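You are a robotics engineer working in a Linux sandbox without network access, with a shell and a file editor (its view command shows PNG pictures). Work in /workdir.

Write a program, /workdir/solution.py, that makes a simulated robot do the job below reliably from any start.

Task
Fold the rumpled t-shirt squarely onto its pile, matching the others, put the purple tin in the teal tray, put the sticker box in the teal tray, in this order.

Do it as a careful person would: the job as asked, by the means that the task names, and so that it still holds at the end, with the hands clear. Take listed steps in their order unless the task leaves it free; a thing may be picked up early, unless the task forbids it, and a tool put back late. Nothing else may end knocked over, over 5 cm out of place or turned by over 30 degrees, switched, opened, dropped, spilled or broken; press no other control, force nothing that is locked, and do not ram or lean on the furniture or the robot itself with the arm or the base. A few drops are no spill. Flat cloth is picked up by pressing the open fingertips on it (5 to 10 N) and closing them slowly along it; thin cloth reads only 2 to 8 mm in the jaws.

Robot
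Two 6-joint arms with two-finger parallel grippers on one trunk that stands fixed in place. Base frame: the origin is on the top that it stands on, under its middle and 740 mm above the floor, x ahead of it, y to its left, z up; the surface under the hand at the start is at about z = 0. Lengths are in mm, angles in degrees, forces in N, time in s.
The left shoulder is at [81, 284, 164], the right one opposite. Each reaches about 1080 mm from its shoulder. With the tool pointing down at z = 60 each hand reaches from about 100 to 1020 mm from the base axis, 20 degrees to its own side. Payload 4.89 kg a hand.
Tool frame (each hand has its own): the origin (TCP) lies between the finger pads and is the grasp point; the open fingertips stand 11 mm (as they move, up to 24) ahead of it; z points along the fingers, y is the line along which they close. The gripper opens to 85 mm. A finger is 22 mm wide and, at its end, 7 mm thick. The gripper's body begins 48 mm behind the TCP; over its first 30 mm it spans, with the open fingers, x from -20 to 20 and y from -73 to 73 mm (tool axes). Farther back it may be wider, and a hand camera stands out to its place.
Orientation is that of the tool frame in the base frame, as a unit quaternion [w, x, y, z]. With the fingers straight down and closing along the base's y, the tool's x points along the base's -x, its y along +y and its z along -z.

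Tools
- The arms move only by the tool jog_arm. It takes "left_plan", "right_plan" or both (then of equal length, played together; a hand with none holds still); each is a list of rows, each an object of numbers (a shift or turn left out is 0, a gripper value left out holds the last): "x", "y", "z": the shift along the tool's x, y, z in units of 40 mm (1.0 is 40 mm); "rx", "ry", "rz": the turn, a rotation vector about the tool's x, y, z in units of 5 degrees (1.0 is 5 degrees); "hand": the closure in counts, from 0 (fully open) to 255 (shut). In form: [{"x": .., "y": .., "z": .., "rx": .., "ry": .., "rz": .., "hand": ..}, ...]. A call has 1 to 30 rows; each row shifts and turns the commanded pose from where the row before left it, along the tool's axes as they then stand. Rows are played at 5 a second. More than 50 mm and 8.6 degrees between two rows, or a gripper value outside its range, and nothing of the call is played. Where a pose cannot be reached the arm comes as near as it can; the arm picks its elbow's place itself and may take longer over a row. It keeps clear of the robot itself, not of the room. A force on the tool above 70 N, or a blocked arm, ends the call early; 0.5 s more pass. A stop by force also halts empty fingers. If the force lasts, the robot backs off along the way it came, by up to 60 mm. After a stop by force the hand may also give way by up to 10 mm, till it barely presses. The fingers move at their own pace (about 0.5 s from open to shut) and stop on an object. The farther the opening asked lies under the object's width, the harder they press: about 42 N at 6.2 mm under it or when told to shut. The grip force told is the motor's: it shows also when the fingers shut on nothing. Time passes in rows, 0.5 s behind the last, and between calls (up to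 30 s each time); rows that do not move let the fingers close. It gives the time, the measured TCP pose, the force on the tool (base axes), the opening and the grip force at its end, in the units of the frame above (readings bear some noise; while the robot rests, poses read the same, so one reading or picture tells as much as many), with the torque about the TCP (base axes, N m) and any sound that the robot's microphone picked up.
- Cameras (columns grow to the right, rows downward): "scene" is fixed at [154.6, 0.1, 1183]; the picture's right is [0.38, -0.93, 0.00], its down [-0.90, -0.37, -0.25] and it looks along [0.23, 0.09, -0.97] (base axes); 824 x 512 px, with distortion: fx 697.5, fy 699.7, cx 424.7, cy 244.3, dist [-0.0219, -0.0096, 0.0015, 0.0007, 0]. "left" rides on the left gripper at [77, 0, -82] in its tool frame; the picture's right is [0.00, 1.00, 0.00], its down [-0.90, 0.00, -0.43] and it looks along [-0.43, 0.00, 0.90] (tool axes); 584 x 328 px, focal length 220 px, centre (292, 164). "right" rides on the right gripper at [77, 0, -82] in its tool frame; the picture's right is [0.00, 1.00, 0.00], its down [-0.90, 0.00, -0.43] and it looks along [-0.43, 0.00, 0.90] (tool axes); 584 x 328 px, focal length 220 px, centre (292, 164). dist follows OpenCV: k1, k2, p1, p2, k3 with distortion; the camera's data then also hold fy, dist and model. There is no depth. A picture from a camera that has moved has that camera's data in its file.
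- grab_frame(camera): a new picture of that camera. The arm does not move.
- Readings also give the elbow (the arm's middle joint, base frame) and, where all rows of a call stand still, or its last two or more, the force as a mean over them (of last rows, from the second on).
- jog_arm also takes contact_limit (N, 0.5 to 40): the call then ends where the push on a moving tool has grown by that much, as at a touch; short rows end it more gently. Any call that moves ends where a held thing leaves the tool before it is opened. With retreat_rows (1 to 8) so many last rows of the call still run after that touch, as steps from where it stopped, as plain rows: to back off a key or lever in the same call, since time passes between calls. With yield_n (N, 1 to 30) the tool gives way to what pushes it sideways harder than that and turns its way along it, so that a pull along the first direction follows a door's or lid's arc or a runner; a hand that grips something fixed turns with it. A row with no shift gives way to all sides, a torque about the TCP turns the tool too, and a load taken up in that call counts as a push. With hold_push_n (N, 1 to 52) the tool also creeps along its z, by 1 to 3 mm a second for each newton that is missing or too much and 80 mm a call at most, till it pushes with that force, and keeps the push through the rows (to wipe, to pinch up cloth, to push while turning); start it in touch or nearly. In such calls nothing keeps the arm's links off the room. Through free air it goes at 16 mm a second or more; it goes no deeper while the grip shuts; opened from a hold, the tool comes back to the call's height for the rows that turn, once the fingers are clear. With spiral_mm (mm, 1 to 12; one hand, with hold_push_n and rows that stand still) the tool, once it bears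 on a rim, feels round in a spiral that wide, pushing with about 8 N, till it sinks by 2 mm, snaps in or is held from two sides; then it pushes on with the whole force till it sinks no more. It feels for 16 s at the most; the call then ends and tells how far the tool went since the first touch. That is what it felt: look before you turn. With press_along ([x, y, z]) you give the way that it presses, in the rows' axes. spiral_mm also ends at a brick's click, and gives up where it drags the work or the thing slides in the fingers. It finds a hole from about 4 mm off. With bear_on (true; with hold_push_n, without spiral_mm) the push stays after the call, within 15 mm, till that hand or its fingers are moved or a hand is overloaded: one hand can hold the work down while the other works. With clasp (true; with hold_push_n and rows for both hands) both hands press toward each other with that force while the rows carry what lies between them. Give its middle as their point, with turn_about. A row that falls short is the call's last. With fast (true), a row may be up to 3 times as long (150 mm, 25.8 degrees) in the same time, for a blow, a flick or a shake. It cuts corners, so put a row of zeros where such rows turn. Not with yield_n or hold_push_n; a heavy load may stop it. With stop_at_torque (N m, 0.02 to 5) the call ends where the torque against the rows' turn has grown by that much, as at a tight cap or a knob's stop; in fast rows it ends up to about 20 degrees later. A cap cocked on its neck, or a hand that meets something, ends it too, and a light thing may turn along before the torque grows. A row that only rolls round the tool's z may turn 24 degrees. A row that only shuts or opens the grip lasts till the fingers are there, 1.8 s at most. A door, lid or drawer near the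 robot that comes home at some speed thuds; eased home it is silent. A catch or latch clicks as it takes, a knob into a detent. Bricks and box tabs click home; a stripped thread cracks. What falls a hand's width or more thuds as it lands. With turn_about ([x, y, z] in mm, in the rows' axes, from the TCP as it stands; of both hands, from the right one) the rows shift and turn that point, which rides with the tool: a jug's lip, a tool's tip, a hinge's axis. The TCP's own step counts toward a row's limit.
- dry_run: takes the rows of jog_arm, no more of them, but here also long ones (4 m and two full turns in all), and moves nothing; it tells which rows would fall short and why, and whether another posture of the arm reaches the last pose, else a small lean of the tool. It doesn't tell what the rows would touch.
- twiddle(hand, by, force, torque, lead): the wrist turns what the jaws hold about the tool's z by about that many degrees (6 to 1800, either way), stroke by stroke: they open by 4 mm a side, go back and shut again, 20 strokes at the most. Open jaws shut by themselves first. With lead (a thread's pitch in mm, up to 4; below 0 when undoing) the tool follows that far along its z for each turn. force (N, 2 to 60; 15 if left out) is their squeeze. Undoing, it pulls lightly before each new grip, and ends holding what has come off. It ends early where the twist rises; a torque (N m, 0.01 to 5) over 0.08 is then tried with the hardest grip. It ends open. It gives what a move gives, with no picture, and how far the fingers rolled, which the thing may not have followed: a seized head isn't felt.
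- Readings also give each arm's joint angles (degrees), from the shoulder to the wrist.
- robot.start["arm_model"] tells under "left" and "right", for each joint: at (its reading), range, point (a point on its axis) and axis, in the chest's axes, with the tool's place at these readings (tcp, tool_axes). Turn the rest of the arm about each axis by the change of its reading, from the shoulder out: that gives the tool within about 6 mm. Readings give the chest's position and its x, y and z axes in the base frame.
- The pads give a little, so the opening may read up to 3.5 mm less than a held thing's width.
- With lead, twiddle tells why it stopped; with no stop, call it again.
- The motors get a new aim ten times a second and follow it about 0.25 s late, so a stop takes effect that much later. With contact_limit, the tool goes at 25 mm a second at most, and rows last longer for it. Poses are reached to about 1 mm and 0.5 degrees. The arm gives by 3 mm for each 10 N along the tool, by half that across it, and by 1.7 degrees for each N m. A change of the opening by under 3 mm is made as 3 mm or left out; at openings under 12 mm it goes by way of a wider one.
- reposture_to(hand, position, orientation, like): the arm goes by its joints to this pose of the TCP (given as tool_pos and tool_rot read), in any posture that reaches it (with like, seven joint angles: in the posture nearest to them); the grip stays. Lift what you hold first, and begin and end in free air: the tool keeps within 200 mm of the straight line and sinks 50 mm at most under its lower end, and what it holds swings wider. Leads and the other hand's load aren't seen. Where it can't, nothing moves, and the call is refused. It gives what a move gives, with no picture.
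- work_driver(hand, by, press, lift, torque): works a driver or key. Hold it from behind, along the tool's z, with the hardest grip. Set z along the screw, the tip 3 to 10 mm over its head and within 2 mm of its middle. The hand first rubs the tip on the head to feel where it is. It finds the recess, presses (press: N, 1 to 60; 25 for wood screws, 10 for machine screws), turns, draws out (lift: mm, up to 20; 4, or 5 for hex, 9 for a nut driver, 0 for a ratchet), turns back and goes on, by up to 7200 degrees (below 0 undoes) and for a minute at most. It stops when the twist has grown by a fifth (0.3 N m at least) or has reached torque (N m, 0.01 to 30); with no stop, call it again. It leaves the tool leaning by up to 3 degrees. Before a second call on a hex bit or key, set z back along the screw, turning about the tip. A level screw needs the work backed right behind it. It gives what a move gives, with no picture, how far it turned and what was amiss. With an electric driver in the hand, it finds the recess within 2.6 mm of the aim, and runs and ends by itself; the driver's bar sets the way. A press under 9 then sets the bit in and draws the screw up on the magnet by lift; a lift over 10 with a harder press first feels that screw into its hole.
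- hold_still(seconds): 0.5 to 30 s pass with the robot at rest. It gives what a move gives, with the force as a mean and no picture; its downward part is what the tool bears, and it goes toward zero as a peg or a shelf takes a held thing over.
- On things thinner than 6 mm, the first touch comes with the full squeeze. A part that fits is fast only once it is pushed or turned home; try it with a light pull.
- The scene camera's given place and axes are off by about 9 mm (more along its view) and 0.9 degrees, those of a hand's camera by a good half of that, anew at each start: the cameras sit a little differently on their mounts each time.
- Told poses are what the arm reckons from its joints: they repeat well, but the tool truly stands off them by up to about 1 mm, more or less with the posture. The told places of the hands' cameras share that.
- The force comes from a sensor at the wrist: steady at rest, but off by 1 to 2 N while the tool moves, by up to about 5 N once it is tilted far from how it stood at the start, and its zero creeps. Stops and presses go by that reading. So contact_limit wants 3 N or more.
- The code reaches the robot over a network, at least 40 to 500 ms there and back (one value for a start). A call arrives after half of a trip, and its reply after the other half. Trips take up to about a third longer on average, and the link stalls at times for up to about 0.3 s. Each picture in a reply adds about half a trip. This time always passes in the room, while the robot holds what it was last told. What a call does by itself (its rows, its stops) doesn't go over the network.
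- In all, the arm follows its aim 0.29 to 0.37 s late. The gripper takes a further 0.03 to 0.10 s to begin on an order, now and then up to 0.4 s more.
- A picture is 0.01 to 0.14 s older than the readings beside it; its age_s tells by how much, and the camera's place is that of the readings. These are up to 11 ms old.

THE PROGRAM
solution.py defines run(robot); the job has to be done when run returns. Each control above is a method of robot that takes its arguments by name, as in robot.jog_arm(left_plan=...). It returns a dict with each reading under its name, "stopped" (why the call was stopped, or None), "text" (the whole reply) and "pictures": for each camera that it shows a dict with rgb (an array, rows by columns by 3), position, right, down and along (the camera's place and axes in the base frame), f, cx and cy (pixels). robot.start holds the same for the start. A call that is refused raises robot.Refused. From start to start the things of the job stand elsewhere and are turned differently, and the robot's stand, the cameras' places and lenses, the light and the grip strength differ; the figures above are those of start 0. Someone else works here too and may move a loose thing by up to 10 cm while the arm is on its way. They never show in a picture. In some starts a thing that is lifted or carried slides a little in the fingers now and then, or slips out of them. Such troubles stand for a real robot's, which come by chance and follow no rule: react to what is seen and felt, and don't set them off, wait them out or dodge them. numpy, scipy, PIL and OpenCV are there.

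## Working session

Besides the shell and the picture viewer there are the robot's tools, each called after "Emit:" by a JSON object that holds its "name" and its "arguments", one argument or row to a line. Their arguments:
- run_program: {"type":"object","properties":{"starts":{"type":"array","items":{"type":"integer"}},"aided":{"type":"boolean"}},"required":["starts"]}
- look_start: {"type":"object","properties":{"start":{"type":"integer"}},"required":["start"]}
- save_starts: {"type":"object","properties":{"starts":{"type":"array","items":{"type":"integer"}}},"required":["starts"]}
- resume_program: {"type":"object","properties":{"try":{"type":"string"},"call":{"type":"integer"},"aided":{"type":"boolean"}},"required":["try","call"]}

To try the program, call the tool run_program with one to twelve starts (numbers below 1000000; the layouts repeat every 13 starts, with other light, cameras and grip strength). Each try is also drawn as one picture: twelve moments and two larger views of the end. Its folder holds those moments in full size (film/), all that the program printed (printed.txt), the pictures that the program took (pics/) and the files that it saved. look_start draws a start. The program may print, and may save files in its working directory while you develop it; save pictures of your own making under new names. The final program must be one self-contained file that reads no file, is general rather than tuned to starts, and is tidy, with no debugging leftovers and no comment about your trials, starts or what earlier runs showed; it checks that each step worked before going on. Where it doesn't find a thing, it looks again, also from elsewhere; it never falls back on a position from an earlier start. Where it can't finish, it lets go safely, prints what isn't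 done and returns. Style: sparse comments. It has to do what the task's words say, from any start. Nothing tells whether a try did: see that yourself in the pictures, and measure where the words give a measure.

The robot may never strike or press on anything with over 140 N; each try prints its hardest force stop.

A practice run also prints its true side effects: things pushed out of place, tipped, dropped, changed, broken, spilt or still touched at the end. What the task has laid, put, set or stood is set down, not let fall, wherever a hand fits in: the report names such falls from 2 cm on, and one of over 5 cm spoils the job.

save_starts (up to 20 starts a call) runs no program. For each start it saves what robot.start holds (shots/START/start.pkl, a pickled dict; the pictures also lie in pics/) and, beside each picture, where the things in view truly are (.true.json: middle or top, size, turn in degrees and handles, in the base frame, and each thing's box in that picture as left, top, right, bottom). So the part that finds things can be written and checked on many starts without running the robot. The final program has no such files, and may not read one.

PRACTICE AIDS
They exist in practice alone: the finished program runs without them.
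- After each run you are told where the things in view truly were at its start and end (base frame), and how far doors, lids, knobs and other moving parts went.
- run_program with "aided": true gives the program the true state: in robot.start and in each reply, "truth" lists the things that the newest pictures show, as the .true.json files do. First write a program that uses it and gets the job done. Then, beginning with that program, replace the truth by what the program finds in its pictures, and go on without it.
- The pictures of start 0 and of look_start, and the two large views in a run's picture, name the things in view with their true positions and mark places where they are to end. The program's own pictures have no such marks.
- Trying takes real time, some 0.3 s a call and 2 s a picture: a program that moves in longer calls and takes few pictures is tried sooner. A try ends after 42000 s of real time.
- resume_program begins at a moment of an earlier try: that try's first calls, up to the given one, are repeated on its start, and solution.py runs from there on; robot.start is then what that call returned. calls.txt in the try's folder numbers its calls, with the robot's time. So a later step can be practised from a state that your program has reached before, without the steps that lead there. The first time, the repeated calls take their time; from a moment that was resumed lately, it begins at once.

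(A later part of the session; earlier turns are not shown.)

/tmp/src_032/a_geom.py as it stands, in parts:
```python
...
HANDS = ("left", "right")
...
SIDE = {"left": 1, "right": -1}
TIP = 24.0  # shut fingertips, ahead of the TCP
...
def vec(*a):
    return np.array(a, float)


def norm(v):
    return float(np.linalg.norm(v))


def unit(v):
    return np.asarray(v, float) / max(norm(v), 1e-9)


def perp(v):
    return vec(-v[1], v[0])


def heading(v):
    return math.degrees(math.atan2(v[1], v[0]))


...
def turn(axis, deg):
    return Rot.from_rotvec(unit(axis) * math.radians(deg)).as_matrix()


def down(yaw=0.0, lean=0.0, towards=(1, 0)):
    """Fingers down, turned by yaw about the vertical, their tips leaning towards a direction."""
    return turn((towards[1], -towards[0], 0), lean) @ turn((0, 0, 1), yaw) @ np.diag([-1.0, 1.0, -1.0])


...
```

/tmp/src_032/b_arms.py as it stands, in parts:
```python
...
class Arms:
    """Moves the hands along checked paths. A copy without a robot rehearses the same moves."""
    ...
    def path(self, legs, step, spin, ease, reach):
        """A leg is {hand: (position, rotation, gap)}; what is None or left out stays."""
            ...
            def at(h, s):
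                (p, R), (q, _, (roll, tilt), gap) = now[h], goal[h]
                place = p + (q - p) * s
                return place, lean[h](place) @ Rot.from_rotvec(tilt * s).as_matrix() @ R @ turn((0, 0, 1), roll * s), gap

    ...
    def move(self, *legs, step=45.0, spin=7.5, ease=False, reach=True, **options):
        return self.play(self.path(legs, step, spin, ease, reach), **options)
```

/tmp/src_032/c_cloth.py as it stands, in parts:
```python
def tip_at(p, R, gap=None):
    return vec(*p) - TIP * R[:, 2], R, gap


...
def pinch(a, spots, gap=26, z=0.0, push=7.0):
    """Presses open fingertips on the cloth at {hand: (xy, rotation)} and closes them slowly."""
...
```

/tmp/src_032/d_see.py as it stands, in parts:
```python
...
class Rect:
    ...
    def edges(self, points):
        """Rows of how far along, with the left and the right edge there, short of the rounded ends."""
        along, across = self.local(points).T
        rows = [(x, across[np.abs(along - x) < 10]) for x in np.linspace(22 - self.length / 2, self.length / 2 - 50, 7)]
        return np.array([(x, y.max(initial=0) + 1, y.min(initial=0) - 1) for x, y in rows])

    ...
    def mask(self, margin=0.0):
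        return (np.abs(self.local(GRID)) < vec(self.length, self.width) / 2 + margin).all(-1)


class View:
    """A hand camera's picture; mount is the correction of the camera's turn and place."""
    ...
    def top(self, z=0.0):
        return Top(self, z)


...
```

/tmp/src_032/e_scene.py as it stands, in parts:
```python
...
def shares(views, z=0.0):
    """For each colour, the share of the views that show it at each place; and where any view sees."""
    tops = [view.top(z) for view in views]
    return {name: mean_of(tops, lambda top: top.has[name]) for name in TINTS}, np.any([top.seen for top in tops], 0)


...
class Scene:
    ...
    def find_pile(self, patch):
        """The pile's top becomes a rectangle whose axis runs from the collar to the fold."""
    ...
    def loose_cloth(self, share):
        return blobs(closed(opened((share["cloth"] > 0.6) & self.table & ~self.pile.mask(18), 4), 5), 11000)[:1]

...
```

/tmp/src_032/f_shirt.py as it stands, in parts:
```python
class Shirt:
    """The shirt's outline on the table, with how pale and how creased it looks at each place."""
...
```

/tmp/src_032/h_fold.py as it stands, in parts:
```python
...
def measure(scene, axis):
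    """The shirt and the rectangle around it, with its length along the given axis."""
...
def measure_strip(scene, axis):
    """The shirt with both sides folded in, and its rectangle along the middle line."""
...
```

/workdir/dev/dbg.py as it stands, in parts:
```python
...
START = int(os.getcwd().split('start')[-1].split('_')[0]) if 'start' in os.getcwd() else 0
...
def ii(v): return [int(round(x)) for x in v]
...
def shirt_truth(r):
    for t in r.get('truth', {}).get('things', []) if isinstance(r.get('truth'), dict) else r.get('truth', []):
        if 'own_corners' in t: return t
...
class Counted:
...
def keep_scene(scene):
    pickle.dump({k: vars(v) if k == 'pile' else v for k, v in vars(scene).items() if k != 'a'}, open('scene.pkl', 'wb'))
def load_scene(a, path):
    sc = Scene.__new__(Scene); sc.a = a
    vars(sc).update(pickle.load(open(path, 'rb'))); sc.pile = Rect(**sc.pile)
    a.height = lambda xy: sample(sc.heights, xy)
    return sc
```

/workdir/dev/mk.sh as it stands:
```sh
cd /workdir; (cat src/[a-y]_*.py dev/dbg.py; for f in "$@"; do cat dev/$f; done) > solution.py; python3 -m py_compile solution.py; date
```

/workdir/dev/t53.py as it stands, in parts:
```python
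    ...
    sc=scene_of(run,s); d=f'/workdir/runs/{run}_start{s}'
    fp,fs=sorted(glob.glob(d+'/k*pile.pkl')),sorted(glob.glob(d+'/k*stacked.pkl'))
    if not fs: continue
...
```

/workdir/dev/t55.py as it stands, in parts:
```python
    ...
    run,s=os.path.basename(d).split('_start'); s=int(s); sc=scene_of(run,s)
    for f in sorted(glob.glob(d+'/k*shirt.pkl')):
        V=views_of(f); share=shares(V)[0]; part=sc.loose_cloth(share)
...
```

```bash
cd /workdir && f=runs/022_start118/log.txt; n=$(grep -n "KEEP.*stacked" $f | head -1 | cut -d: -f1); sed -n "$((n-56)),$((n+2))p" $f | cut -c1-420; diff <(sed -n '/^def carry_to_pile/,/^# Top/p' runs/022_start118/solution.py) <(sed -n '/^def carry_to_pile/,/^# Top/p' solution.py)
```

```text
           [[232, 11, 14], [230, 38, 17], [536, 102, 15], [562, 87, 23]] [653, 67, 3] 0.52 36.0
    #291 t=563.8 w=297 n=2  | l [224, 102, 52] e=[-1, -1, -4] F=[-0.2, -0.5, -0.5] g=25.7/0.0 | r [229, -43, 54] e=[0, -1, -2] F=[0.5, -0.2, -0.1] g=26.5/0.1  
           [[232, 11, 14], [230, 38, 17], [536, 102, 15], [562, 87, 23]] [653, 67, 3] 0.52 36.0
    #292 t=565.5 w=309 n=2 {'contact_limit': 12} | l [224, 102, 31] e=[-1, 0, -5] F=[-0.6, -0.4, -0.5] g=25.7/0.1 | r [229, -44, 34] e=[0, -1, -2] F=[0.8, -0.3, 0.3] g=26.5/0.0  
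           [[233, 11, 14], [230, 38, 17], [536, 102, 15], [562, 87, 23]] [653, 67, 3] 0.52 36.0
    #293 t=573.1 w=424 n=6 {'hold_push_n': 7} | l [225, 102, 28] e=[0, -1, -8] F=[1.0, -0.6, 7.1] g=4.3/4.4 | r [230, -43, 28] e=[1, 0, -8] F=[3.0, 0.1, 7.2] g=3.5/3.8  
           [[223, 9, 16], [222, 38, 18], [529, 100, 15], [554, 85, 23]] [646, 65, 3] 0.52 35.0
    #294 t=577.8 w=530 n=18  | l [614, 130, 38] e=[-1, -1, -7] F=[-1.2, 0.3, -1.6] g=2.0/27.4 | r [632, -12, 40] e=[-1, 1, -5] F=[1.1, -0.7, -0.1] g=1.6/27.2  
           [[621, 30, 11], [600, 89, 12], [531, 101, 11], [555, 84, 20]] [646, 64, 3] 0.28 39.0
    #295 t=579.2 w=563 n=1  | l [614, 130, 38] e=[-1, -1, -7] F=[-1.1, 0.1, -1.1] g=21.4/0.0 | r [632, -12, 40] e=[-1, 1, -5] F=[1.3, -1.2, -0.1] g=21.4/0.1  
           [[619, 28, 10], [599, 88, 14], [530, 100, 11], [554, 84, 21]] [646, 64, 4] 0.28 41.0
    #296 t=580.6 w=580 n=2  | l [634, 132, 117] e=[0, -1, -7] F=[-1.5, -0.2, -1.7] g=21.8/0.0 | r [651, -10, 118] e=[0, 1, -5] F=[1.5, -1.2, -0.5] g=21.4/0.1  
           [[619, 28, 10], [599, 88, 13], [530, 101, 11], [554, 84, 21]] [646, 64, 4] 0.28 40.0
    #298 t=582.1 w=581 n=1  | l [634, 132, 143] e=[0, -1, -7] F=[-1.8, 0.1, -1.4] g=21.8/0.0 | r [651, -10, 145] e=[0, 2, -5] F=[2.0, 0.0, -0.6] g=21.4/0.0  
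           [[619, 28, 10], [599, 88, 13], [530, 101, 11], [554, 84, 21]] [646, 64, 4] 0.28 40.0
    #300 t=585.5 w=584 n=10  | l [453, 179, 436] e=[3, -2, -4] F=[-0.1, 0.2, -0.5] g=85.0/0.1 | r [452, -106, 437] e=[2, 3, -3] F=[0.4, 0.5, -0.3] g=85.0/0.1  
           [[619, 28, 10], [599, 88, 13], [530, 101, 11], [554, 84, 21]] [646, 64, 4] 0.28 40.0
KEEP 20 shirt call 302 t 585.5 {'name': 'orange t-shirt', 'centre': [524.0, 52.0, 13.0], 'corners': [[423.0, 133.0, 14.0], [440.0, -46.0, 23.0], [630.0, -34.0, 7.0], [623.0, 148.0, 3.0]], 'top_z': 40.0, 'own_corners': [[619.0, 28.0, 10.0], [599.0, 88.0, 13.0], [530.0, 101.0, 11.0], [554.0, 84.0, 21.0]], 'lies_open': 0.28, 'neck': [646.0, 64.0, 4.0]}
RECT [537, 51] 4.3 237 195 0.903 [[-97.0, 91.0, -92.0], [-69.0, 97.0, -93.0], [-42.0, 95.0, -92.0], [-14.0, 96.0, -96.0], [14.0, 97.0, -97.0], [41.0, 96.0, -97.0], [69.0, 96.0, -95.0]]
    #304 t=591.1 w=590 n=12  | l [404, 283, 466] e=[4, -2, -4] F=[0.0, -0.6, -0.7] g=30.4/0.1  
           [[619, 28, 10], [599, 88, 13], [530, 101, 11], [554, 84, 21]] [646, 64, 4] 0.28 40.0
    #305 t=594.9 w=592 n=14  | r [425, -337, 338] e=[2, 1, -2] F=[1.1, -0.3, -0.2] g=85.0/0.1  
           [[619, 28, 10], [599, 88, 13], [530, 101, 11], [554, 84, 21]] [646, 64, 4] 0.28 40.0
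    #308 t=597.7 w=595 n=5  | r [424, -196, 338] e=[2, 2, -2] F=[1.2, -0.8, 0.0] g=85.0/0.0  
           [[619, 28, 10], [599, 88, 13], [530, 101, 11], [554, 84, 21]] [646, 64, 4] 0.28 40.0
KEEP 21 pile call 309 t 597.7 
    #312 t=603.8 w=600 n=14  | l [428, 120, 107] e=[0, -1, -5] F=[1.0, -1.0, -0.1] g=38.2/0.1 | r [439, -27, 108] e=[0, 0, -4] F=[1.9, -0.3, -0.6] g=37.8/0.1  
           [[619, 28, 10], [599, 88, 13], [530, 101, 11], [554, 84, 21]] [646, 64, 4] 0.28 40.0
    #313 t=605.2 w=604 n=2  | l [427, 121, 56] e=[0, 0, -5] F=[1.4, -1.8, -0.2] g=38.2/0.1 | r [439, -27, 58] e=[0, 0, -3] F=[1.7, 0.3, -0.2] g=37.8/0.1  
           [[619, 28, 10], [599, 88, 13], [530, 101, 11], [554, 84, 21]] [646, 64, 4] 0.28 40.0
    #314 t=607.0 w=619 n=2 {'contact_limit': 12} | l [428, 121, 36] e=[0, 0, -5] F=[0.8, -1.0, -0.1] g=38.2/0.1 | r [438, -26, 38] e=[-1, 1, -3] F=[1.7, -0.5, 0.5] g=37.8/0.3  
           [[619, 28, 10], [599, 88, 13], [530, 101, 11], [554, 84, 21]] [646, 64, 4] 0.28 40.0
    #315 t=614.8 w=773 n=8 {'hold_push_n': 7} | l [427, 118, 32] e=[0, -3, -10] F=[1.6, -1.1, 8.0] g=6.6/14.3 | r [439, -28, 34] e=[0, -1, -7] F=[1.5, 1.4, 7.8] g=7.0/9.6  
           [[609, 28, 9], [590, 88, 16], [523, 100, 12], [546, 84, 21]] [639, 64, 4] 0.28 38.0
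    #316 t=617.8 w=820 n=10  | l [500, 126, 324] e=[2, 0, -3] F=[0.6, -1.3, -1.2] g=6.6/13.1 | r [509, -22, 325] e=[1, 0, -3] F=[1.1, -0.6, -1.2] g=5.1/3.8  
           [[534, -36, 114], [523, 85, 132], [508, 104, 176], [511, 59, 129]] [494, 63, 72] 0.1 320.0
    #317 t=621.4 w=863 n=13  | l [229, -156, 322] e=[2, 0, -1] F=[-1.4, -0.8, -1.3] g=5.9/11.7 | r [203, -301, 322] e=[0, 1, -1] F=[2.1, -1.2, -0.5] g=4.7/2.4  
           [[177, -321, 112], [210, -191, 130], [204, -172, 175], [190, -241, 122]] [158, -205, 79] 0.12 317.0
    #318 t=623.4 w=888 n=5  | l [182, -173, 313] e=[2, 0, 0] F=[-0.4, -0.5, -1.4] g=5.9/11.7 | r [156, -319, 313] e=[1, 1, 0] F=[2.6, -1.1, -0.7] g=3.1/28.0  
           [[150, -345, 107], [163, -210, 122], [157, -190, 168], [149, -268, 116]] [134, -231, 72] 0.1 308.0
    #319 t=625.0 w=908 n=3  | l [182, -173, 313] e=[2, 0, 0] F=[-0.7, -0.5, -1.7] g=5.9/11.6 | r [156, -319, 313] e=[0, 1, 0] F=[3.0, -1.3, -0.8] g=3.1/27.8  
           [[150, -345, 107], [166, -210, 122], [160, -190, 168], [149, -268, 116]] [139, -232, 72] 0.1 308.0
    #320 t=629.3 w=974 n=16  | l [394, -209, 81] e=[-1, 0, -1] F=[-4.6, 0.3, 6.2] g=7.0/15.2 | r [369, -355, 82] e=[-1, 0, 0] F=[-1.1, 0.7, 5.1] g=3.1/27.4  
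           [[194, -371, 23], [219, -211, 57], [256, -208, 70], [182, -284, 55]] [148, -235, 53] 0.32 90.0
    #321 t=631.1 w=1008 n=1  | l [394, -209, 81] e=[-1, -1, -1] F=[-0.6, -0.3, -1.7] g=30.0/0.1 | r [369, -355, 81] e=[-1, 0, -1] F=[1.5, -0.6, 0.1] g=30.0/0.0  
           [[196, -369, 19], [218, -211, 57], [255, -208, 71], [182, -284, 55]] [147, -235, 52] 0.33 93.0
    #322 t=632.5 w=1026 n=2  | l [412, -200, 158] e=[0, 0, -2] F=[-0.6, -1.0, -1.3] g=30.0/0.1 | r [387, -347, 160] e=[-1, 0, -1] F=[2.2, -0.6, 0.1] g=30.4/0.0  
           [[195, -369, 19], [218, -211, 57], [255, -208, 70], [182, -284, 55]] [147, -235, 52] 0.33 93.0
    #325 t=634.4 w=1028 n=1  | l [413, -201, 168] e=[1, 0, -2] F=[-0.6, -0.3, -1.5] g=30.0/0.1  
           [[195, -369, 19], [218, -211, 57], [255, -208, 70], [182, -284, 55]] [147, -235, 52] 0.33 93.0
    #326 t=638.2 w=1031 n=14  | l [404, 284, 468] e=[4, -1, -2] F=[-0.4, -0.5, -0.7] g=30.0/0.1  
           [[195, -369, 19], [218, -211, 57], [255, -208, 70], [182, -284, 55]] [147, -235, 52] 0.33 93.0
    #327 t=641.8 w=1033 n=13  | r [423, -339, 339] e=[0, 0, -1] F=[1.2, 0.0, -0.5] g=85.0/0.1  
           [[195, -369, 19], [218, -211, 57], [255, -208, 70], [182, -284, 55]] [147, -235, 52] 0.33 93.0
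    #330 t=644.6 w=1036 n=5  | r [424, -199, 339] e=[1, 1, -1] F=[1.3, -0.4, -0.8] g=85.0/0.1  
           [[195, -369, 19], [218, -211, 57], [255, -208, 70], [182, -284, 55]] [147, -235, 52] 0.33 93.0
KEEP 22 stacked call 331 t 644.6 {'name': 'orange t-shirt', 'centre': [272.0, -270.0, 66.0], 'corners': [[166.0, -386.0, 52.0], [360.0, -362.0, 70.0], [388.0, -196.0, 68.0], [180.0, -153.0, 53.0]], 'top_z': 93.0, 'own_corners': [[195.0, -369.0, 19.0], [218.0, -211.0, 57.0], [255.0, -208.0, 70.0], [182.0, -284.0, 55.0]], 'lies_open': 0.33, 'neck': [147.0, -235.0, 52.0]}
PILE over [[far, left], [near, right]] [[2.0, 11.0], [17.0, 33.0]] bulge [3, 19] aside 7 logo 4944 [-9.80275061  7.11914205] top 32.0
STAGE 0 piled area False hem False up False L False
3c3
<     half, length = packet.width / 2 - 17, packet.length
---
>     half, length, bite = max(packet.width / 2 - 17, 65), packet.length, 17
8c8
<             tip = *(centre + (SIDE[h] * half - 0.2 * splay[h]) * perp(axis)), z
---
>             tip = *(centre + (SIDE[h] * half - 0.2 * splay[h] + 0.25 * max(aside, 0)) * perp(axis)), z
21,23c21,23
<     fold, before, after = packet.centre - packet.axis * (length / 2 - 15), heading(packet.axis), heading(pile.axis)
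<     pinch(a, {h: ((p + TIP * R[:, 2])[:2], R) for h, (p, R, _) in hold(fold, 0, before, 0).items()}, 38, 6)
<     high, collar = pile.top + length + 22, pile.at(-length / 2, 2)
---
>     fold, before, after = packet.centre - packet.axis * (length / 2 - bite), heading(packet.axis), heading(pile.axis)
>     pinch(a, {h: ((p + TIP * R[:, 2])[:2], R) for h, (p, R, _) in hold(fold, 0, before, 0).items()}, 41, 6, 9.5)
>     high, collar = pile.top + length + 17, pile.at(2 - length / 2, 1)
31,32c31,33
<     laying = (0, length - 8, 1, 1), (18, length - 28, 1, 0.8), (95, length - 100, 0.9, 0), (length - 60, 55, 0.8, 0), (length - 15, 17, 0.7, 0)
<     follow(over, *[(collar + pile.axis * x, pile.top + z, after, share, aside * dodge) for x, z, share, aside in laying], step=25)
---
>     laying = [(0, length - 13, 1, dodge), (18, length - 33, 1, dodge), (95, length - 105, 0.9, 0),
>               (length - 65, 55, 0.8, -20), (length - bite, 19, 0.7, -35)]  # ends with both corners tipped outwards
>     follow(over, *[(collar + pile.axis * x, pile.top + z, after, *rest) for x, z, *rest in laying], step=25)
```

```bash
cd /workdir && cat > dev/t60.py <<'E'
import glob,re,sys,numpy as np,ast
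def parse(f):
    L=open(f).read().split('\n'); out=[]
    for i,l in enumerate(L):
        if l.startswith('KEEP') and ' stacked ' in l:
            j=max(k for k in range(i) if L[k].startswith('KEEP') and ' pile ' in L[k])
            ev=[]
            for k in range(j,i):
                m=re.search(r'#(\d+) .*n=(\d+) (.*?)\| l (\[.*?\]).*?g=([\d.]+)/.*\| r (\[.*?\]).*?g=([\d.]+)/',L[k])
                if m and L[k+1].startswith('           [['):
                    t=L[k+1].strip(); c=ast.literal_eval(t[:t.index(']]')+2]); rest=t[t.index(']]')+3:]; neck=ast.literal_eval(rest[:rest.index(']')+1])
                    ev.append((int(m[1]),m[3],np.array(eval(m[4])),float(m[5]),np.array(eval(m[6])),float(m[7]),np.array(c),np.array(neck)))
            out.append((ev,L[i+1]))
    return out
for r in sys.argv[1].split(','):
  for f in sorted(glob.glob(f'/workdir/runs/{r}_*/log.txt')):
    for ev,p in parse(f):
        k=[i for i,e in enumerate(ev) if 'hold_push' in e[1]]
        if not k: continue
        ev=ev[k[-1]:]; s=f.split('/')[-2][:3]+' '+f.split('start')[1].split('/')[0].ljust(4)+f'g {ev[0][3]:4} {ev[0][5]:4} #{ev[0][0]} '
        for e in [ev[0],ev[1],ev[2],ev[4],ev[5]]:
            mid=(e[2]+e[4])[:2]/2; u=(e[2]-e[4])[:2]; u=u/np.linalg.norm(u)
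            y=(e[6][:,:2]-mid)@u; 
            s+=f'| {y[0]:4.0f} {y[1]:4.0f} n{(e[7][:2]-mid)@u:3.0f} '
        print(s,p[41:90])
E
python3 dev/t60.py 021,022,025,026,027,029,030
```

```text
022 117 g  7.6  7.2 #174 |  -27   15 n-12 |  -69   26 n-18 |  -70   33 n-15 |  -69   35 n-12 |  -77   38 n-14  4.0, 17.0], [7.0, 13.0]] bulge [7, 7] aside 2 log
022 117 g  7.2  7.6 #381 |  -32   17 n -2 |  -72   30 n  5 |  -76   36 n  6 |  -72   40 n 10 |  -82   44 n  5  5.0, 15.0], [12.0, 9.0]] bulge [5, 8] aside 13 lo
022 118 g  6.6  7.0 #315 |  -31   30 n  2 |  -90   32 n 12 |  -98   36 n 13 | -101   35 n  9 | -119   43 n  7  2.0, 11.0], [17.0, 33.0]] bulge [3, 19] aside 7 l
022 119 g  8.4  8.0 #219 |  -31   23 n  1 |  -43   29 n  6 |  -49   29 n  5 |  -50   30 n  5 |  -54   45 n 11  3.0, 14.0], [4.0, -1.0]] bulge [7, 2] aside 14 lo
022 120 g  6.8  6.1 #258 |  -25   34 n -8 |  -53   58 n -3 |  -62   57 n -5 |  -58   58 n -5 |  -63   54 n -4  4.0, 10.0], [9.0, 9.0]] bulge [4, 5] aside -14 lo
022 121 g  6.5  5.9 #241 |   -8   29 n-11 |  -69   25 n-12 |  -61   32 n -8 |  -59   33 n -9 |  -62   29 n-16  4.0, -0.0], [6.0, 5.0]] bulge [3, 5] aside -11 lo
022 122 g  7.3  5.9 #177 |  -24   11 n-12 |  -43   31 n-10 |  -48   33 n-15 |  -48   34 n-14 |  -48   38 n-13  9.0, 7.0], [3.0, 6.0]] bulge [5, 3] aside -1 logo
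022 124 g  6.5  7.1 #260 |  -26   22 n -2 |  -55   43 n -6 |  -79   35 n -8 |  -83   30 n -9 |  -74   47 n  4  1.0, 27.0], [14.0, 14.0]] bulge [9, 10] aside 5 l
022 124 g  6.8  4.0 #489 |  -25   58 n  1 |  -68   55 n-16 |  -95   80 n -5 | -103   70 n -4 |  -96   63 n -6  6.0, 10.0], [21.0, 23.0]] bulge [4, 9] aside -4 l
022 125 g  7.1  7.1 #243 |  -16   38 n -4 |  -68   26 n  4 |  -63   29 n  4 |  -60   29 n  3 |  -67   28 n  5  3.0, 8.0], [4.0, 7.0]] bulge [6, 10] aside 7 logo
022 127 g  7.6  7.2 #383 |  -22    5 n -3 |  -44   12 n -3 |  -62   12 n -0 |  -61   12 n  1 |  -64   23 n -1  11.0, 10.0], [15.0, 2.0]] bulge [3, 1] aside -2 l
022 128 g  7.2  6.8 #322 |  -21    9 n  3 |  -73   30 n  8 |  -69   38 n  8 |  -66   41 n  8 |  -70   47 n 12  6.0, 16.0], [13.0, 13.0]] bulge [4, 8] aside 10 l
025 137 g  9.0  6.7 #76 |  -34    9 n  8 |  -73    3 n -1 |  -91   19 n  5 |  -97   18 n  4 |  -89   37 n  9  -1.0, 2.0], [15.0, 14.0]] bulge [4, 8] aside -7 l
026 131 g  7.2  8.1 #6 |  -20   22 n -1 |  -53   17 n-12 |  -55   24 n-13 |  -55   24 n-13 |  -50   36 n -1  -0.0, -2.0], [-1.0, 4.0]] bulge [6, 7] aside -1 l
027 131 g  7.5  6.9 #6 |  -16   30 n  6 |  -56   27 n  4 |  -61   27 n -1 |  -62   28 n -1 |  -58   43 n  7  -0.0, -5.0], [-8.0, 8.0]] bulge [1, 9] aside 2 lo
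029 137 g  7.0  7.7 #79 |  -31   25 n -3 |  -49   39 n  0 |  -64   35 n  2 |  -69   33 n  1 |  -50   53 n 10  2.0, 6.0], [4.0, 8.0]] bulge [6, 6] aside -7 logo
030 149 g  7.6  7.2 #303 |   -6   18 n-10 |  -50   10 n-17 |  -61   13 n-14 |  -68   12 n-15 |  -62   16 n-23  3.0, -2.0], [2.0, 19.0]] bulge [2, 14] aside -12 
```

```bash
cd /workdir && python3 dev/t60.py 019,020 2>&1 | tail -30; for r in 016 019 020; do f=$(ls runs/${r}_*/solution.py | head -1); echo "#### $f"; sed -n '/^def carry_to_pile/,/^# Top/p' $f | head -45; grep -n -A6 "^def stack" $f; done
```

```text
019 68  g  7.0  6.3 #167 |  -43   29 n  1 |  -78   35 n -7 |  -81   34 n -5 |  -83   33 n -6 |  -84   35 n-12  6.0, 2.0], [4.0, 20.0]] bulge [6, 10] aside -2 lo
020 79  g  7.1  7.1 #163 |  -25   32 n -1 |  -70   22 n -2 |  -78   20 n -3 |  -79   19 n -3 |  -79   25 n -3  3.0, 4.0], [12.0, 18.0]] bulge [4, 6] aside -5 lo
020 81  g  8.8  8.1 #158 |  -15   13 n -3 |  -60   27 n -1 |  -54   31 n -3 |  -52   32 n -5 |  -55   40 n -0  6.0, -3.0], [7.0, 11.0]] bulge [4, 9] aside -3 lo
020 83  g  6.0  7.6 #158 |  -24   30 n-11 |  -60   31 n -5 |  -60   33 n -4 |  -59   34 n -2 |  -58   38 n  1  3.0, 4.0], [4.0, -4.0]] bulge [5, 3] aside 8 logo
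020 84  g  7.2  8.4 #249 |  -21   15 n -1 |  -53   22 n -6 |  -75   22 n -9 |  -80   25 n -8 |  -73   30 n-16  3.0, 12.0], [13.0, 16.0]] bulge [6, 5] aside -9 l
020 85  g  4.7  5.9 #158 |  -22   12 n  2 |  -65   37 n  8 |  -84   55 n 12 |  -85   54 n 14 |  -74   72 n 25  0.0, 15.0], [1.0, 17.0]] bulge [12, 11] aside 11 
020 89  g  6.4  8.4 #165 |  -32   22 n-11 |  -62   46 n-11 |  -69   47 n-12 |  -69   49 n-10 |  -76   43 n-14  3.0, 7.0], [13.0, 13.0]] bulge [3, 4] aside -15 l
#### runs/016_start52/solution.py
def carry_to_pile(a, packet, pile, splay, pitch, dodge):
    """Lifts the packet by the corners of its fold and lays it, turned over, from the pile's collar end on."""
    half, length = packet.width / 2 - 17, packet.length

    def hold(centre, z, yaw, share, aside=0):
        axis, leg = bearing(yaw), {}
        for h in HANDS:
            tip = *(centre + (SIDE[h] * half - 0.2 * splay[h]) * perp(axis)), z
            for angle in np.arange(share * pitch[h], -25, -2.0):
                leg[h] = tip_at(tip, turn((*perp(axis), 0), angle) @ turn((*axis, 0), -splay[h] - aside * (h == "right")) @ down(yaw - 90 * SIDE[h]))
                if a.chain[h].stretch(*leg[h][:2]) < 788:
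                    break
        return leg

    def follow(*keys, step):
        keys = np.array([(*centre, *rest) for centre, *rest in keys])
        fine = np.concatenate([np.linspace(p, q, math.ceil(norm((q - p)[:3]) / step) + 1)[1:] for p, q in zip(keys, keys[1:])])
        a.move(*[hold(k[:2], *k[2:]) for k in fine], step=step + 8, reach=False)
        held(a, HANDS)

    fold, before, after = packet.centre - packet.axis * (length / 2 - 15), heading(packet.axis), heading(pile.axis)
    pinch(a, {h: ((p + TIP * R[:, 2])[:2], R) for h, (p, R, _) in hold(fold, 0, before, 0).items()}, 38, 6)
    high, collar = pile.top + length + 22, pile.centre - pile.axis * length / 2
    lifted = fold + packet.axis * 70, high, before, 0, 0
    near = collar + pile.axis * 45 + perp(pile.axis) * 25, high, after, 0.9, 0.7 * dodge
    over = collar, high - 8, after, 1, dodge
    follow(*[(fold + packet.axis * x, z, before, 0, 0) for x, z in ((0, 10), (10, 70), (40, 160))], lifted, step=35)
    follow(lifted, near, step=32)
    follow(near, over, step=12)
    a.move(*[{h: () for h in HANDS}] * 3, reach=False)
    follow(over, *[(collar + pile.axis * x, pile.top + z, after, share, aside)
                   for x, z, share, aside in ((3, length - 2, 1, dodge), (25, length - 20, 1, 0.8 * dodge), (100, length - 90, 0.9, 0), (length - 45, 60, 0.8, 0), (length + 3, 14, 0.7, 0))], step=25)
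    release(a, HANDS, 30, reach=False)


# Top views share one grid: rows run towards the robot, columns to its right.
943:def stack(scene, packet):
944-    styles = [((20, 20), (45, 45), 0), ((26, 20), (60, 45), 7), ((33, 18), (75, 45), 14), ((36, 20), (80, 50), 18)]
945-    scene.a.first([partial(carry_to_pile, packet=packet, pile=scene.pile, splay=dict(zip(HANDS, splay)), pitch=dict(zip(HANDS, pitch)), dodge=dodge)
946-                   for splay, pitch, dodge in styles])
947-    keep("stacked", scene.look_at_pile(scene.pile.centre))
948-TALL = {"purple tin": 18, "sticker box": 20, "teal tray": 22}
949-AREA = {"purple tin": 1960, "sticker box": 3150, "teal tray": 16500}
#### runs/019_start66/solution.py
def carry_to_pile(a, packet, pile, splay, pitch, dodge):
    """Lifts the packet by the corners of its fold and lays it, turned over, from the pile's collar end on."""
    half, length = packet.width / 2 - 17, packet.length

    def hold(centre, z, yaw, share, aside=0):
        axis, leg = bearing(yaw), {}
        for h in HANDS:
            tip = *(centre + (SIDE[h] * half - 0.2 * splay[h]) * perp(axis)), z
            for angle in np.arange(share * pitch[h], -25, -2.0):
                leg[h] = tip_at(tip, turn((*perp(axis), 0), angle) @ turn((*axis, 0), -splay[h] - aside * (h == "right")) @ down(yaw - 90 * SIDE[h]))
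                if a.chain[h].stretch(*leg[h][:2]) < 788:
                    break
        return leg

    def follow(*keys, step):
        keys = np.array([(*centre, *rest) for centre, *rest in keys])
        fine = np.concatenate([np.linspace(p, q, math.ceil(norm((q - p)[:3]) / step) + 1)[1:] for p, q in zip(keys, keys[1:])])
        a.move(*[hold(k[:2], *k[2:]) for k in fine], step=step + 8, reach=False)
        held(a, HANDS)

    fold, before, after = packet.centre - packet.axis * (length / 2 - 15), heading(packet.axis), heading(pile.axis)
    pinch(a, {h: ((p + TIP * R[:, 2])[:2], R) for h, (p, R, _) in hold(fold, 0, before, 0).items()}, 38, 6)
    high, collar = pile.top + length + 22, pile.centre - pile.axis * length / 2
    lifted = fold + packet.axis * 70, high, before, 0, 0
    near = collar + pile.axis * 45 + perp(pile.axis) * 25, high, after, 0.9, 0.7 * dodge
    over = collar, high - 8, after, 1, dodge
    follow(*[(fold + packet.axis * x, z, before, 0, 0) for x, z in ((0, 10), (10, 70), (40, 160))], lifted, step=35)
    follow(lifted, near, step=32)
    follow(near, over, step=12)
    a.move(*[{h: () for h in HANDS}] * 3, reach=False)
    laying = (0, length - 8, 1, 1), (18, length - 28, 1, 0.8), (95, length - 100, 0.9, 0), (length - 60, 55, 0.8, 0), (length - 15, 14, 0.7, 0)
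    follow(over, *[(collar + pile.axis * x, pile.top + z, after, share, aside * dodge) for x, z, share, aside in laying], step=25)
    release(a, HANDS, 30, reach=False)


# Top views share one grid: rows run towards the robot, columns to its right.
1000:def stack(scene, packet):
1001-    styles = [((20, 20), (45, 45), 0), ((26, 20), (60, 45), 7), ((33, 18), (75, 45), 14), ((36, 20), (80, 50), 18)]
1002-    scene.a.first([partial(carry_to_pile, packet=packet, pile=scene.pile, splay=dict(zip(HANDS, splay)), pitch=dict(zip(HANDS, pitch)), dodge=dodge)
1003-                   for splay, pitch, dodge in styles])
1004-
1005-
1006-def check_pile(scene):
#### runs/020_start78/solution.py
def carry_to_pile(a, packet, pile, splay, pitch, dodge):
    """Lifts the packet by the corners of its fold and lays it, turned over, from the pile's collar end on."""
    half, length = packet.width / 2 - 17, packet.length

    def hold(centre, z, yaw, share, aside=0):
        axis, leg = bearing(yaw), {}
        for h in HANDS:
            tip = *(centre + (SIDE[h] * half - 0.2 * splay[h]) * perp(axis)), z
            for angle in np.arange(share * pitch[h], -25, -2.0):
                leg[h] = tip_at(tip, turn((*perp(axis), 0), angle) @ turn((*axis, 0), -splay[h] - aside * (h == "right")) @ down(yaw - 90 * SIDE[h]))
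                if a.chain[h].stretch(*leg[h][:2]) < 788:
                    break
        return leg

    def follow(*keys, step):
        keys = np.array([(*centre, *rest) for centre, *rest in keys])
        fine = np.concatenate([np.linspace(p, q, math.ceil(norm((q - p)[:3]) / step) + 1)[1:] for p, q in zip(keys, keys[1:])])
        a.move(*[hold(k[:2], *k[2:]) for k in fine], step=step + 8, reach=False)
        held(a, HANDS)

    fold, before, after = packet.centre - packet.axis * (length / 2 - 15), heading(packet.axis), heading(pile.axis)
    pinch(a, {h: ((p + TIP * R[:, 2])[:2], R) for h, (p, R, _) in hold(fold, 0, before, 0).items()}, 38, 6)
    high, collar = pile.top + length + 22, pile.centre - pile.axis * length / 2
    lifted = fold + packet.axis * 70, high, before, 0, 0
    near = collar + pile.axis * 45 + perp(pile.axis) * 25, high, after, 0.9, 0.7 * dodge
    over = collar, high - 8, after, 1, dodge
    follow(*[(fold + packet.axis * x, z, before, 0, 0) for x, z in ((0, 10), (10, 70), (40, 160))], lifted, step=35)
    follow(lifted, near, step=32)
    follow(near, over, step=12)
    a.move(*[{h: () for h in HANDS}] * 3, reach=False)
    laying = (0, length - 8, 1, 1), (18, length - 28, 1, 0.8), (95, length - 100, 0.9, 0), (length - 60, 55, 0.8, 0), (length - 15, 17, 0.7, 0)
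    follow(over, *[(collar + pile.axis * x, pile.top + z, after, share, aside * dodge) for x, z, share, aside in laying], step=25)
    release(a, HANDS, 30, reach=False)


# Top views share one grid: rows run towards the robot, columns to its right.
1062:def stack(scene, packet):
1063-    styles = [((20, 20), (45, 45), 0), ((26, 20), (60, 45), 7), ((33, 18), (75, 45), 14), ((36, 20), (80, 50), 18)]
1064-    scene.a.first([partial(carry_to_pile, packet=packet, pile=scene.pile, splay=dict(zip(HANDS, splay)), pitch=dict(zip(HANDS, pitch)), dodge=dodge)
1065-                   for splay, pitch, dodge in styles])
1066-
1067-
1068-def check_pile(scene):
```

```bash
cd /workdir && for s in 157 158; do python3 - $s <<'E'
import sys,glob,os
s=sys.argv[1]; d=f'/workdir/runs/032_start{s}'
fs=sorted((int(os.path.basename(f).split('_')[0]),os.path.basename(f)) for f in glob.glob(d+'/pics/*.png') if not os.path.basename(f).startswith('000'))
G=[l.split() for l in open(d+'/calls.txt') if 'grab_frame' in l]
print(len(fs),len(G)); print([(f[1][:-4],g[0],g[1]) for f,g in zip(fs,G)][10:42])
print([os.path.basename(f) for f in sorted(glob.glob(d+'/k*'))])
E
done; cat src/c_cloth.py | sed -n '/^def carry/,$p' | head -5; cat dev/e17.py | head -40
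```

```text
56 56
[('031_left', '26', '35.8'), ('032_right', '27', '35.9'), ('052_left', '43', '60.7'), ('053_right', '44', '60.8'), ('074_left', '61', '95.9'), ('075_right', '62', '96.0'), ('101_left', '83', '137.5'), ('102_right', '84', '137.6'), ('125_left', '103', '179.7'), ('126_right', '104', '179.8'), ('139_left', '115', '204.3'), ('147_left', '122', '211.8'), ('148_right', '123', '211.9'), ('161_right', '134', '236.0'), ('169_left', '141', '243.3'), ('170_right', '142', '243.5'), ('185_left', '156', '269.1'), ('186_right', '157', '269.2'), ('191_right', '161', '277.0'), ('194_right', '164', '278.9'), ('215_right', '183', '319.3'), ('218_right', '186', '321.2'), ('222_right', '190', '324.0'), ('226_right', '194', '326.0'), ('230_right', '197', '330.1'), ('249_right', '215', '351.7'), ('253_right', '219', '353.3'), ('257_right', '223', '355.1'), ('261_right', '227', '356.6'), ('265_right', '231', '358.8'), ('268_right', '234', '360.9'), ('284_right', '249', '374.8')]
['k01_31_shirt.pkl', 'k02_52_shirt.pkl', 'k03_74_shirt.pkl', 'k04_101_shirt.pkl', 'k05_125_shirt.pkl', 'k06_147_shirt.pkl', 'k07_169_shirt.pkl', 'k08_185_shirt.pkl', 'k09_191_pile.pkl', 'k10_215_stacked.pkl']
50 50
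[('031_left', '26', '36.4'), ('032_right', '27', '36.5'), ('052_left', '43', '61.0'), ('053_right', '44', '61.2'), ('074_left', '61', '95.2'), ('075_right', '62', '95.4'), ('101_left', '83', '132.5'), ('102_right', '84', '132.7'), ('127_left', '105', '173.2'), ('128_right', '106', '173.3'), ('152_left', '126', '216.2'), ('153_right', '127', '216.4'), ('175_left', '147', '253.1'), ('176_right', '148', '253.2'), ('189_left', '159', '276.1'), ('192_left', '162', '278.1'), ('199_left', '169', '286.1'), ('200_right', '170', '286.3'), ('213_right', '181', '309.6'), ('216_right', '184', '311.6'), ('223_left', '191', '318.8'), ('224_right', '192', '318.9'), ('239_left', '206', '340.2'), ('240_right', '207', '340.4'), ('245_right', '211', '348.1'), ('248_right', '214', '350.0'), ('269_right', '233', '391.2'), ('272_right', '236', '393.2'), ('276_right', '240', '396.1'), ('280_right', '244', '398.4'), ('283_right', '247', '402.6'), ('302_right', '265', '423.6')]
['k01_31_shirt.pkl', 'k02_52_shirt.pkl', 'k03_74_shirt.pkl', 'k04_101_shirt.pkl', 'k05_127_shirt.pkl', 'k06_152_shirt.pkl', 'k07_175_shirt.pkl', 'k08_199_shirt.pkl', 'k09_223_shirt.pkl', 'k10_239_shirt.pkl', 'k11_245_pile.pkl', 'k12_269_stacked.pkl']
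def carry_to_pile(a, packet, pile, splay, pitch, dodge):
    """Lifts the packet by the corners of its fold and lays it, turned over, from the pile's collar end on."""
    half, length, bite = max(packet.width / 2 - 17, 65), packet.length, 17

    def hold(centre, z, yaw, share, aside=0):


def run(robot):
    a = Arms(Counted(robot))
    scene = load_scene(a, f'/workdir/runs/023_start{START}/scene.pkl')
    keep_scene(scene)
    import glob
    load = lambda tag: [View(*v) for v in pickle.load(open(sorted(glob.glob(f'/workdir/runs/023_start{START}/k*{tag}.pkl'))[-1], 'rb'))]
    log = open(f'/workdir/runs/023_start{START}/log.txt').read()
    axis = bearing(float(log.split('STRIP ')[-1].split()[0]))
    scene.shirt = lambda V=load('shirt'): (lambda share: Shirt(scene.loose_cloth(share)[0], share["grey"] > 0.6, [v.top(3) for v in V]))(shares(V)[0])
    scene.look_at_pile = lambda c: load('pile')
    shirt, packet = measure(scene, axis)
    _, left, right = packet.edges(shirt.points)[0]
    stack(scene, Rect(packet.at(0, (left + right) / 2), packet.axis, packet.length, left - right))
    del scene.look_at_pile
    trace(neat_on_pile(scene))
```

```bash
cd /workdir && cat > dev/xs.py <<'E'


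def restore(robot):
    """scene and packet as they were in run 032 just before the stacking"""
    import glob
    a = Arms(Counted(robot))
    d = glob.glob(f'/workdir/runs/0[32][283]_start{START}')[0]
    scene = load_scene(a, d + '/scene.pkl')
    keep_scene(scene)
    fp = sorted(glob.glob(d + '/k*pile.pkl'))[-1 if START not in (162,) else 0]
    fs = [f for f in sorted(glob.glob(d + '/k*shirt.pkl')) if f < fp]
    load = lambda f: [View(*v) for v in pickle.load(open(f, 'rb'))]
    as_shirt = lambda V: (lambda share: Shirt(scene.loose_cloth(share)[0], share["grey"] > 0.6, [v.top(3) for v in V]))(shares(V)[0])
    scene.shirt = lambda: as_shirt(load(fs[-2]))
    _, strip = measure_strip(scene, vec(1, 0))
    scene.shirt = lambda: as_shirt(load(fs[-1]))
    scene.look_at_pile = lambda c: load(fp)
    shirt, packet = measure(scene, strip.axis)
    _, left, right = packet.edges(shirt.points)[0]
    scene.find_pile(scene.pile.mask())
    del scene.look_at_pile, scene.shirt
    return a, scene, Rect(packet.at(0, (left + right) / 2), packet.axis, packet.length, left - right)


def variant():
    n = int(open('/workdir/dev/variant').read())
    open('/workdir/dev/variant', 'w').write(str(n + 1))
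    return n


def report(a, tag):
    t = shirt_truth(a.last)
    tips = [a.aim[h][0] + TIP * a.aim[h][1][:, 2] for h in HANDS]
    mid, u = (tips[0] + tips[1])[:2] / 2, unit((tips[0] - tips[1])[:2])
    loc = lambda p: ii([(vec(*p[:2]) - mid) @ -perp(u), (vec(*p[:2]) - mid) @ u, p[2]])
    print(tag, 'gaps', a.opening, 'own', [loc(c) for c in t['own_corners']], 'neck', loc(t['neck']), 'box', [loc(c)[:2] for c in t['corners']])
E
cat > dev/e21.py <<'E'


def run(robot):
    a, scene, packet = restore(robot)
    n = variant()
    splay = dict(zip(HANDS, [(0, 0), (20, 20), (-20, -20)][n]))
    print('variant', n, splay, packet.width, packet.length)
    half, length, bite = max(packet.width / 2 - 17, 65), packet.length, 17

    def hold(centre, z, roll=(0, 0), apart=0, twist=(0, 0)):
        axis = packet.axis
        return {h: tip_at((*(centre + (SIDE[h] * (half + apart) - 0.2 * splay[h]) * perp(axis)), z),
                          turn((0, 0, 1), w) @ turn((*axis, 0), -splay[h] + r) @ down(heading(axis) - 90 * SIDE[h])) for h, r, w in zip(HANDS, roll, twist)}

    fold = packet.centre - packet.axis * (length / 2 - bite)
    pinch(a, {h: ((p + TIP * R[:, 2])[:2], R) for h, (p, R, _) in hold(fold, 0).items()}, 41, 6, 9.5)
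    report(a, 'pinched')
    high = scene.pile.top + length + 17
    for x, z in ((10, 70), (40, 160), (70, high)):
        a.move(hold(fold + packet.axis * x, z), step=35, reach=False)
        report(a, f'z {z}')
    c = fold + packet.axis * 70
    a.robot.grab_frame(camera='scene')
    for kw in (dict(roll=(0, 15)), dict(roll=(0, 0)), dict(apart=6), dict(apart=-8), dict(twist=(0, 20)), dict(twist=(0, -20))):
        try:
            a.move(hold(c, high, **kw), {}, reach=False)
            report(a, kw)
        except Trouble as why:
            print(kw, why)
E
echo 0 > dev/variant; sh dev/mk.sh xs.py e21.py
```

```text
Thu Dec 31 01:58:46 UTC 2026
```

Emit:
{"name": "resume_program", "arguments": {
  "try": "032_start158",
  "call": 214,
  "aided": true
}}

```text
start 158: the program crashed; ended at 350 s after 0 calls; force stops 0; side effects: none; picture: runs/033_start158/film.png
truly, at the start (base frame, mm): orange t-shirt middle [518.0, 109.0, 32.0], its own corners (two of the hem, then the upper outer ends) [[439.0, 105.0, 1.0], [511.0, 114.0, 1.0], [567.0, 11.0, 1.0], [463.0, 186.0, 1.0]], the middle of its top edge [602.0, 87.0, 5.0], 20% lying open; purple tin middle [590.0, -181.0, 9.0], turned 72.0 degrees; tee tray top [480.0, -260.0, 4.0], turned 90.0 degrees; sticker box middle [581.0, -296.0, 10.0], turned 102.0 degrees; teal tray middle [480.0, -260.0, 11.0], turned 90.0 degrees; shirt basket middle [356.0, 553.0, 45.0], turned -169.0 degrees; folded orange t-shirt middle [270.0, -281.0, 43.0], turned 96.0 degrees; folded orange t-shirt middle [268.0, -276.0, 22.0], turned 93.0 degrees
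truly, at the end (base frame, mm): orange t-shirt middle [535.0, 71.0, 15.0], its own corners (two of the hem, then the upper outer ends) [[639.0, 61.0, 7.0], [593.0, 114.0, 28.0], [584.0, 43.0, 5.0], [542.0, 29.0, 10.0]], the middle of its top edge [651.0, 72.0, 2.0], 25% lying open; purple tin middle [590.0, -181.0, 9.0], turned 72.0 degrees; tee tray top [480.0, -260.0, 4.0], turned 90.0 degrees; sticker box middle [581.0, -296.0, 10.0], turned 102.0 degrees; teal tray middle [480.0, -260.0, 11.0], turned 90.0 degrees; folded orange t-shirt middle [270.0, -281.0, 43.0], turned 96.0 degrees; folded orange t-shirt middle [268.0, -276.0, 22.0], turned 93.0 degrees; shirt board middle [271.0, -276.0, 6.0], turned 95.0 degrees
Traceback (most recent call last):
  File "solution.py", line 1399, in run
    a, scene, packet = restore(robot)
                       ~~~~~~~^^^^^^^
  File "solution.py", line 1367, in restore
    scene = load_scene(a, d + '/scene.pkl')
  File "solution.py", line 1357, in load_scene
    vars(sc).update(pickle.load(open(path, 'rb'))); sc.pile = Rect(**sc.pile)
                                ~~~~^^^^^^^^^^^^
FileNotFoundError: [Errno 2] No such file or directory: '/workdir/runs/033_start158/scene.pkl'
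```

```bash
cd /workdir && sed -i "s#d = glob.glob(f'/workdir/runs/0\[32\]\[283\]_start{START}')\[0\]#d = f'/workdir/runs/{\"032\" if START > 153 else \"028\" if START > 141 else \"023\"}_start{START}'#" dev/xs.py && grep -n "d = " dev/xs.py && echo 0 > dev/variant && sh dev/mk.sh xs.py e21.py
```

```text
7:    d = f'/workdir/runs/{"032" if START > 153 else "028" if START > 141 else "023"}_start{START}'
12:    load = lambda f: [View(*v) for v in pickle.load(open(f, 'rb'))]
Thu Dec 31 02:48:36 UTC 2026
```

Emit:
{"name": "resume_program", "arguments": {
  "try": "032_start158",
  "call": 214,
  "aided": true
}}

```text
start 158: the program ran to its end; ended at 375 s after 15 calls; force stops 0; side effects: band tee is still touched; picture: runs/034_start158/film.png
truly, at the start (base frame, mm): orange t-shirt middle [518.0, 109.0, 32.0], its own corners (two of the hem, then the upper outer ends) [[439.0, 105.0, 1.0], [511.0, 114.0, 1.0], [567.0, 11.0, 1.0], [463.0, 186.0, 1.0]], the middle of its top edge [602.0, 87.0, 5.0], 20% lying open; purple tin middle [590.0, -181.0, 9.0], turned 72.0 degrees; tee tray top [480.0, -260.0, 4.0], turned 90.0 degrees; sticker box middle [581.0, -296.0, 10.0], turned 102.0 degrees; teal tray middle [480.0, -260.0, 11.0], turned 90.0 degrees; shirt basket middle [356.0, 553.0, 45.0], turned -169.0 degrees; folded orange t-shirt middle [270.0, -281.0, 43.0], turned 96.0 degrees; folded orange t-shirt middle [268.0, -276.0, 22.0], turned 93.0 degrees
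truly, at the end (base frame, mm): orange t-shirt middle [529.0, 69.0, 208.0], its own corners (two of the hem, then the upper outer ends) [[548.0, 9.0, 110.0], [542.0, 126.0, 151.0], [514.0, 39.0, 148.0], [529.0, 17.0, 192.0]], the middle of its top edge [517.0, 60.0, 82.0], 8% lying open; purple tin middle [590.0, -181.0, 9.0], turned 72.0 degrees; tee tray top [480.0, -260.0, 4.0], turned 90.0 degrees; sticker box middle [581.0, -296.0, 10.0], turned 102.0 degrees; teal tray middle [480.0, -260.0, 11.0], turned 90.0 degrees
variant 0 {'left': 0, 'right': 0} 176.40521609008587 229.63370682775178
pinched gaps {'left': 6.8, 'right': 8.0} own [[171, -36, 12], [129, 36, 25], [119, -40, 4], [75, -50, 10]] neck [186, -16, 2] box [[-2, 85], [-6, -91], [194, -73], [187, 67]]
z 70 gaps {'left': 6.8, 'right': 7.2} own [[158, -35, 6], [114, 36, 21], [103, -40, 4], [60, -51, 13]] neck [171, -16, 2] box [[-3, 87], [-3, -92], [180, -71], [171, 66]]
z 160 gaps {'left': 6.8, 'right': 7.2} own [[72, -36, 4], [42, 36, 32], [20, -41, 23], [9, -52, 66]] neck [82, -18, 4] box [[-2, 86], [-2, -91], [81, -86], [79, 75]]
z 294.6337068277518 gaps {'left': 6.8, 'right': 7.2} own [[25, -62, 113], [23, 43, 152], [-11, -42, 153], [2, -57, 195]] neck [-5, -16, 83] box [[-3, 86], [-5, -86], [50, -93], [60, 69]]
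{'roll': (0, 15)} gaps {'left': 6.8, 'right': 7.2} own [[22, -65, 115], [21, 42, 152], [-15, -42, 153], [0, -56, 196]] neck [-12, -18, 83] box [[-3, 86], [-1, -92], [48, -93], [57, 64]]
{'roll': (0, 0)} gaps {'left': 6.8, 'right': 7.2} own [[21, -67, 112], [21, 45, 152], [-12, -41, 152], [2, -59, 194]] neck [-9, -17, 82] box [[-3, 86], [-8, -85], [48, -94], [59, 68]]
{'apart': 6} gaps {'left': 6.4, 'right': 7.2} own [[25, -70, 112], [23, 47, 152], [-11, -41, 153], [2, -63, 193]] neck [-11, -18, 83] box [[-2, 91], [-6, -92], [55, -90], [60, 70]]
{'apart': -8} gaps {'left': 6.4, 'right': 7.2} own [[24, -70, 112], [22, 44, 151], [-14, -40, 147], [2, -58, 192]] neck [-5, -17, 81] box [[-2, 78], [-6, -83], [52, -92], [62, 64]]
{'twist': (0, 20)} gaps {'left': 6.4, 'right': 7.2} own [[26, -68, 112], [21, 47, 151], [-13, -40, 149], [2, -61, 192]] neck [-10, -18, 82] box [[-3, 87], [-3, -87], [58, -87], [59, 68]]
{'twist': (0, -20)} gaps {'left': 6.4, 'right': 7.2} own [[19, -70, 110], [22, 47, 151], [-13, -38, 148], [1, -61, 192]] neck [-8, -17, 82] box [[-3, 86], [-12, -85], [42, -95], [60, 69]]
```

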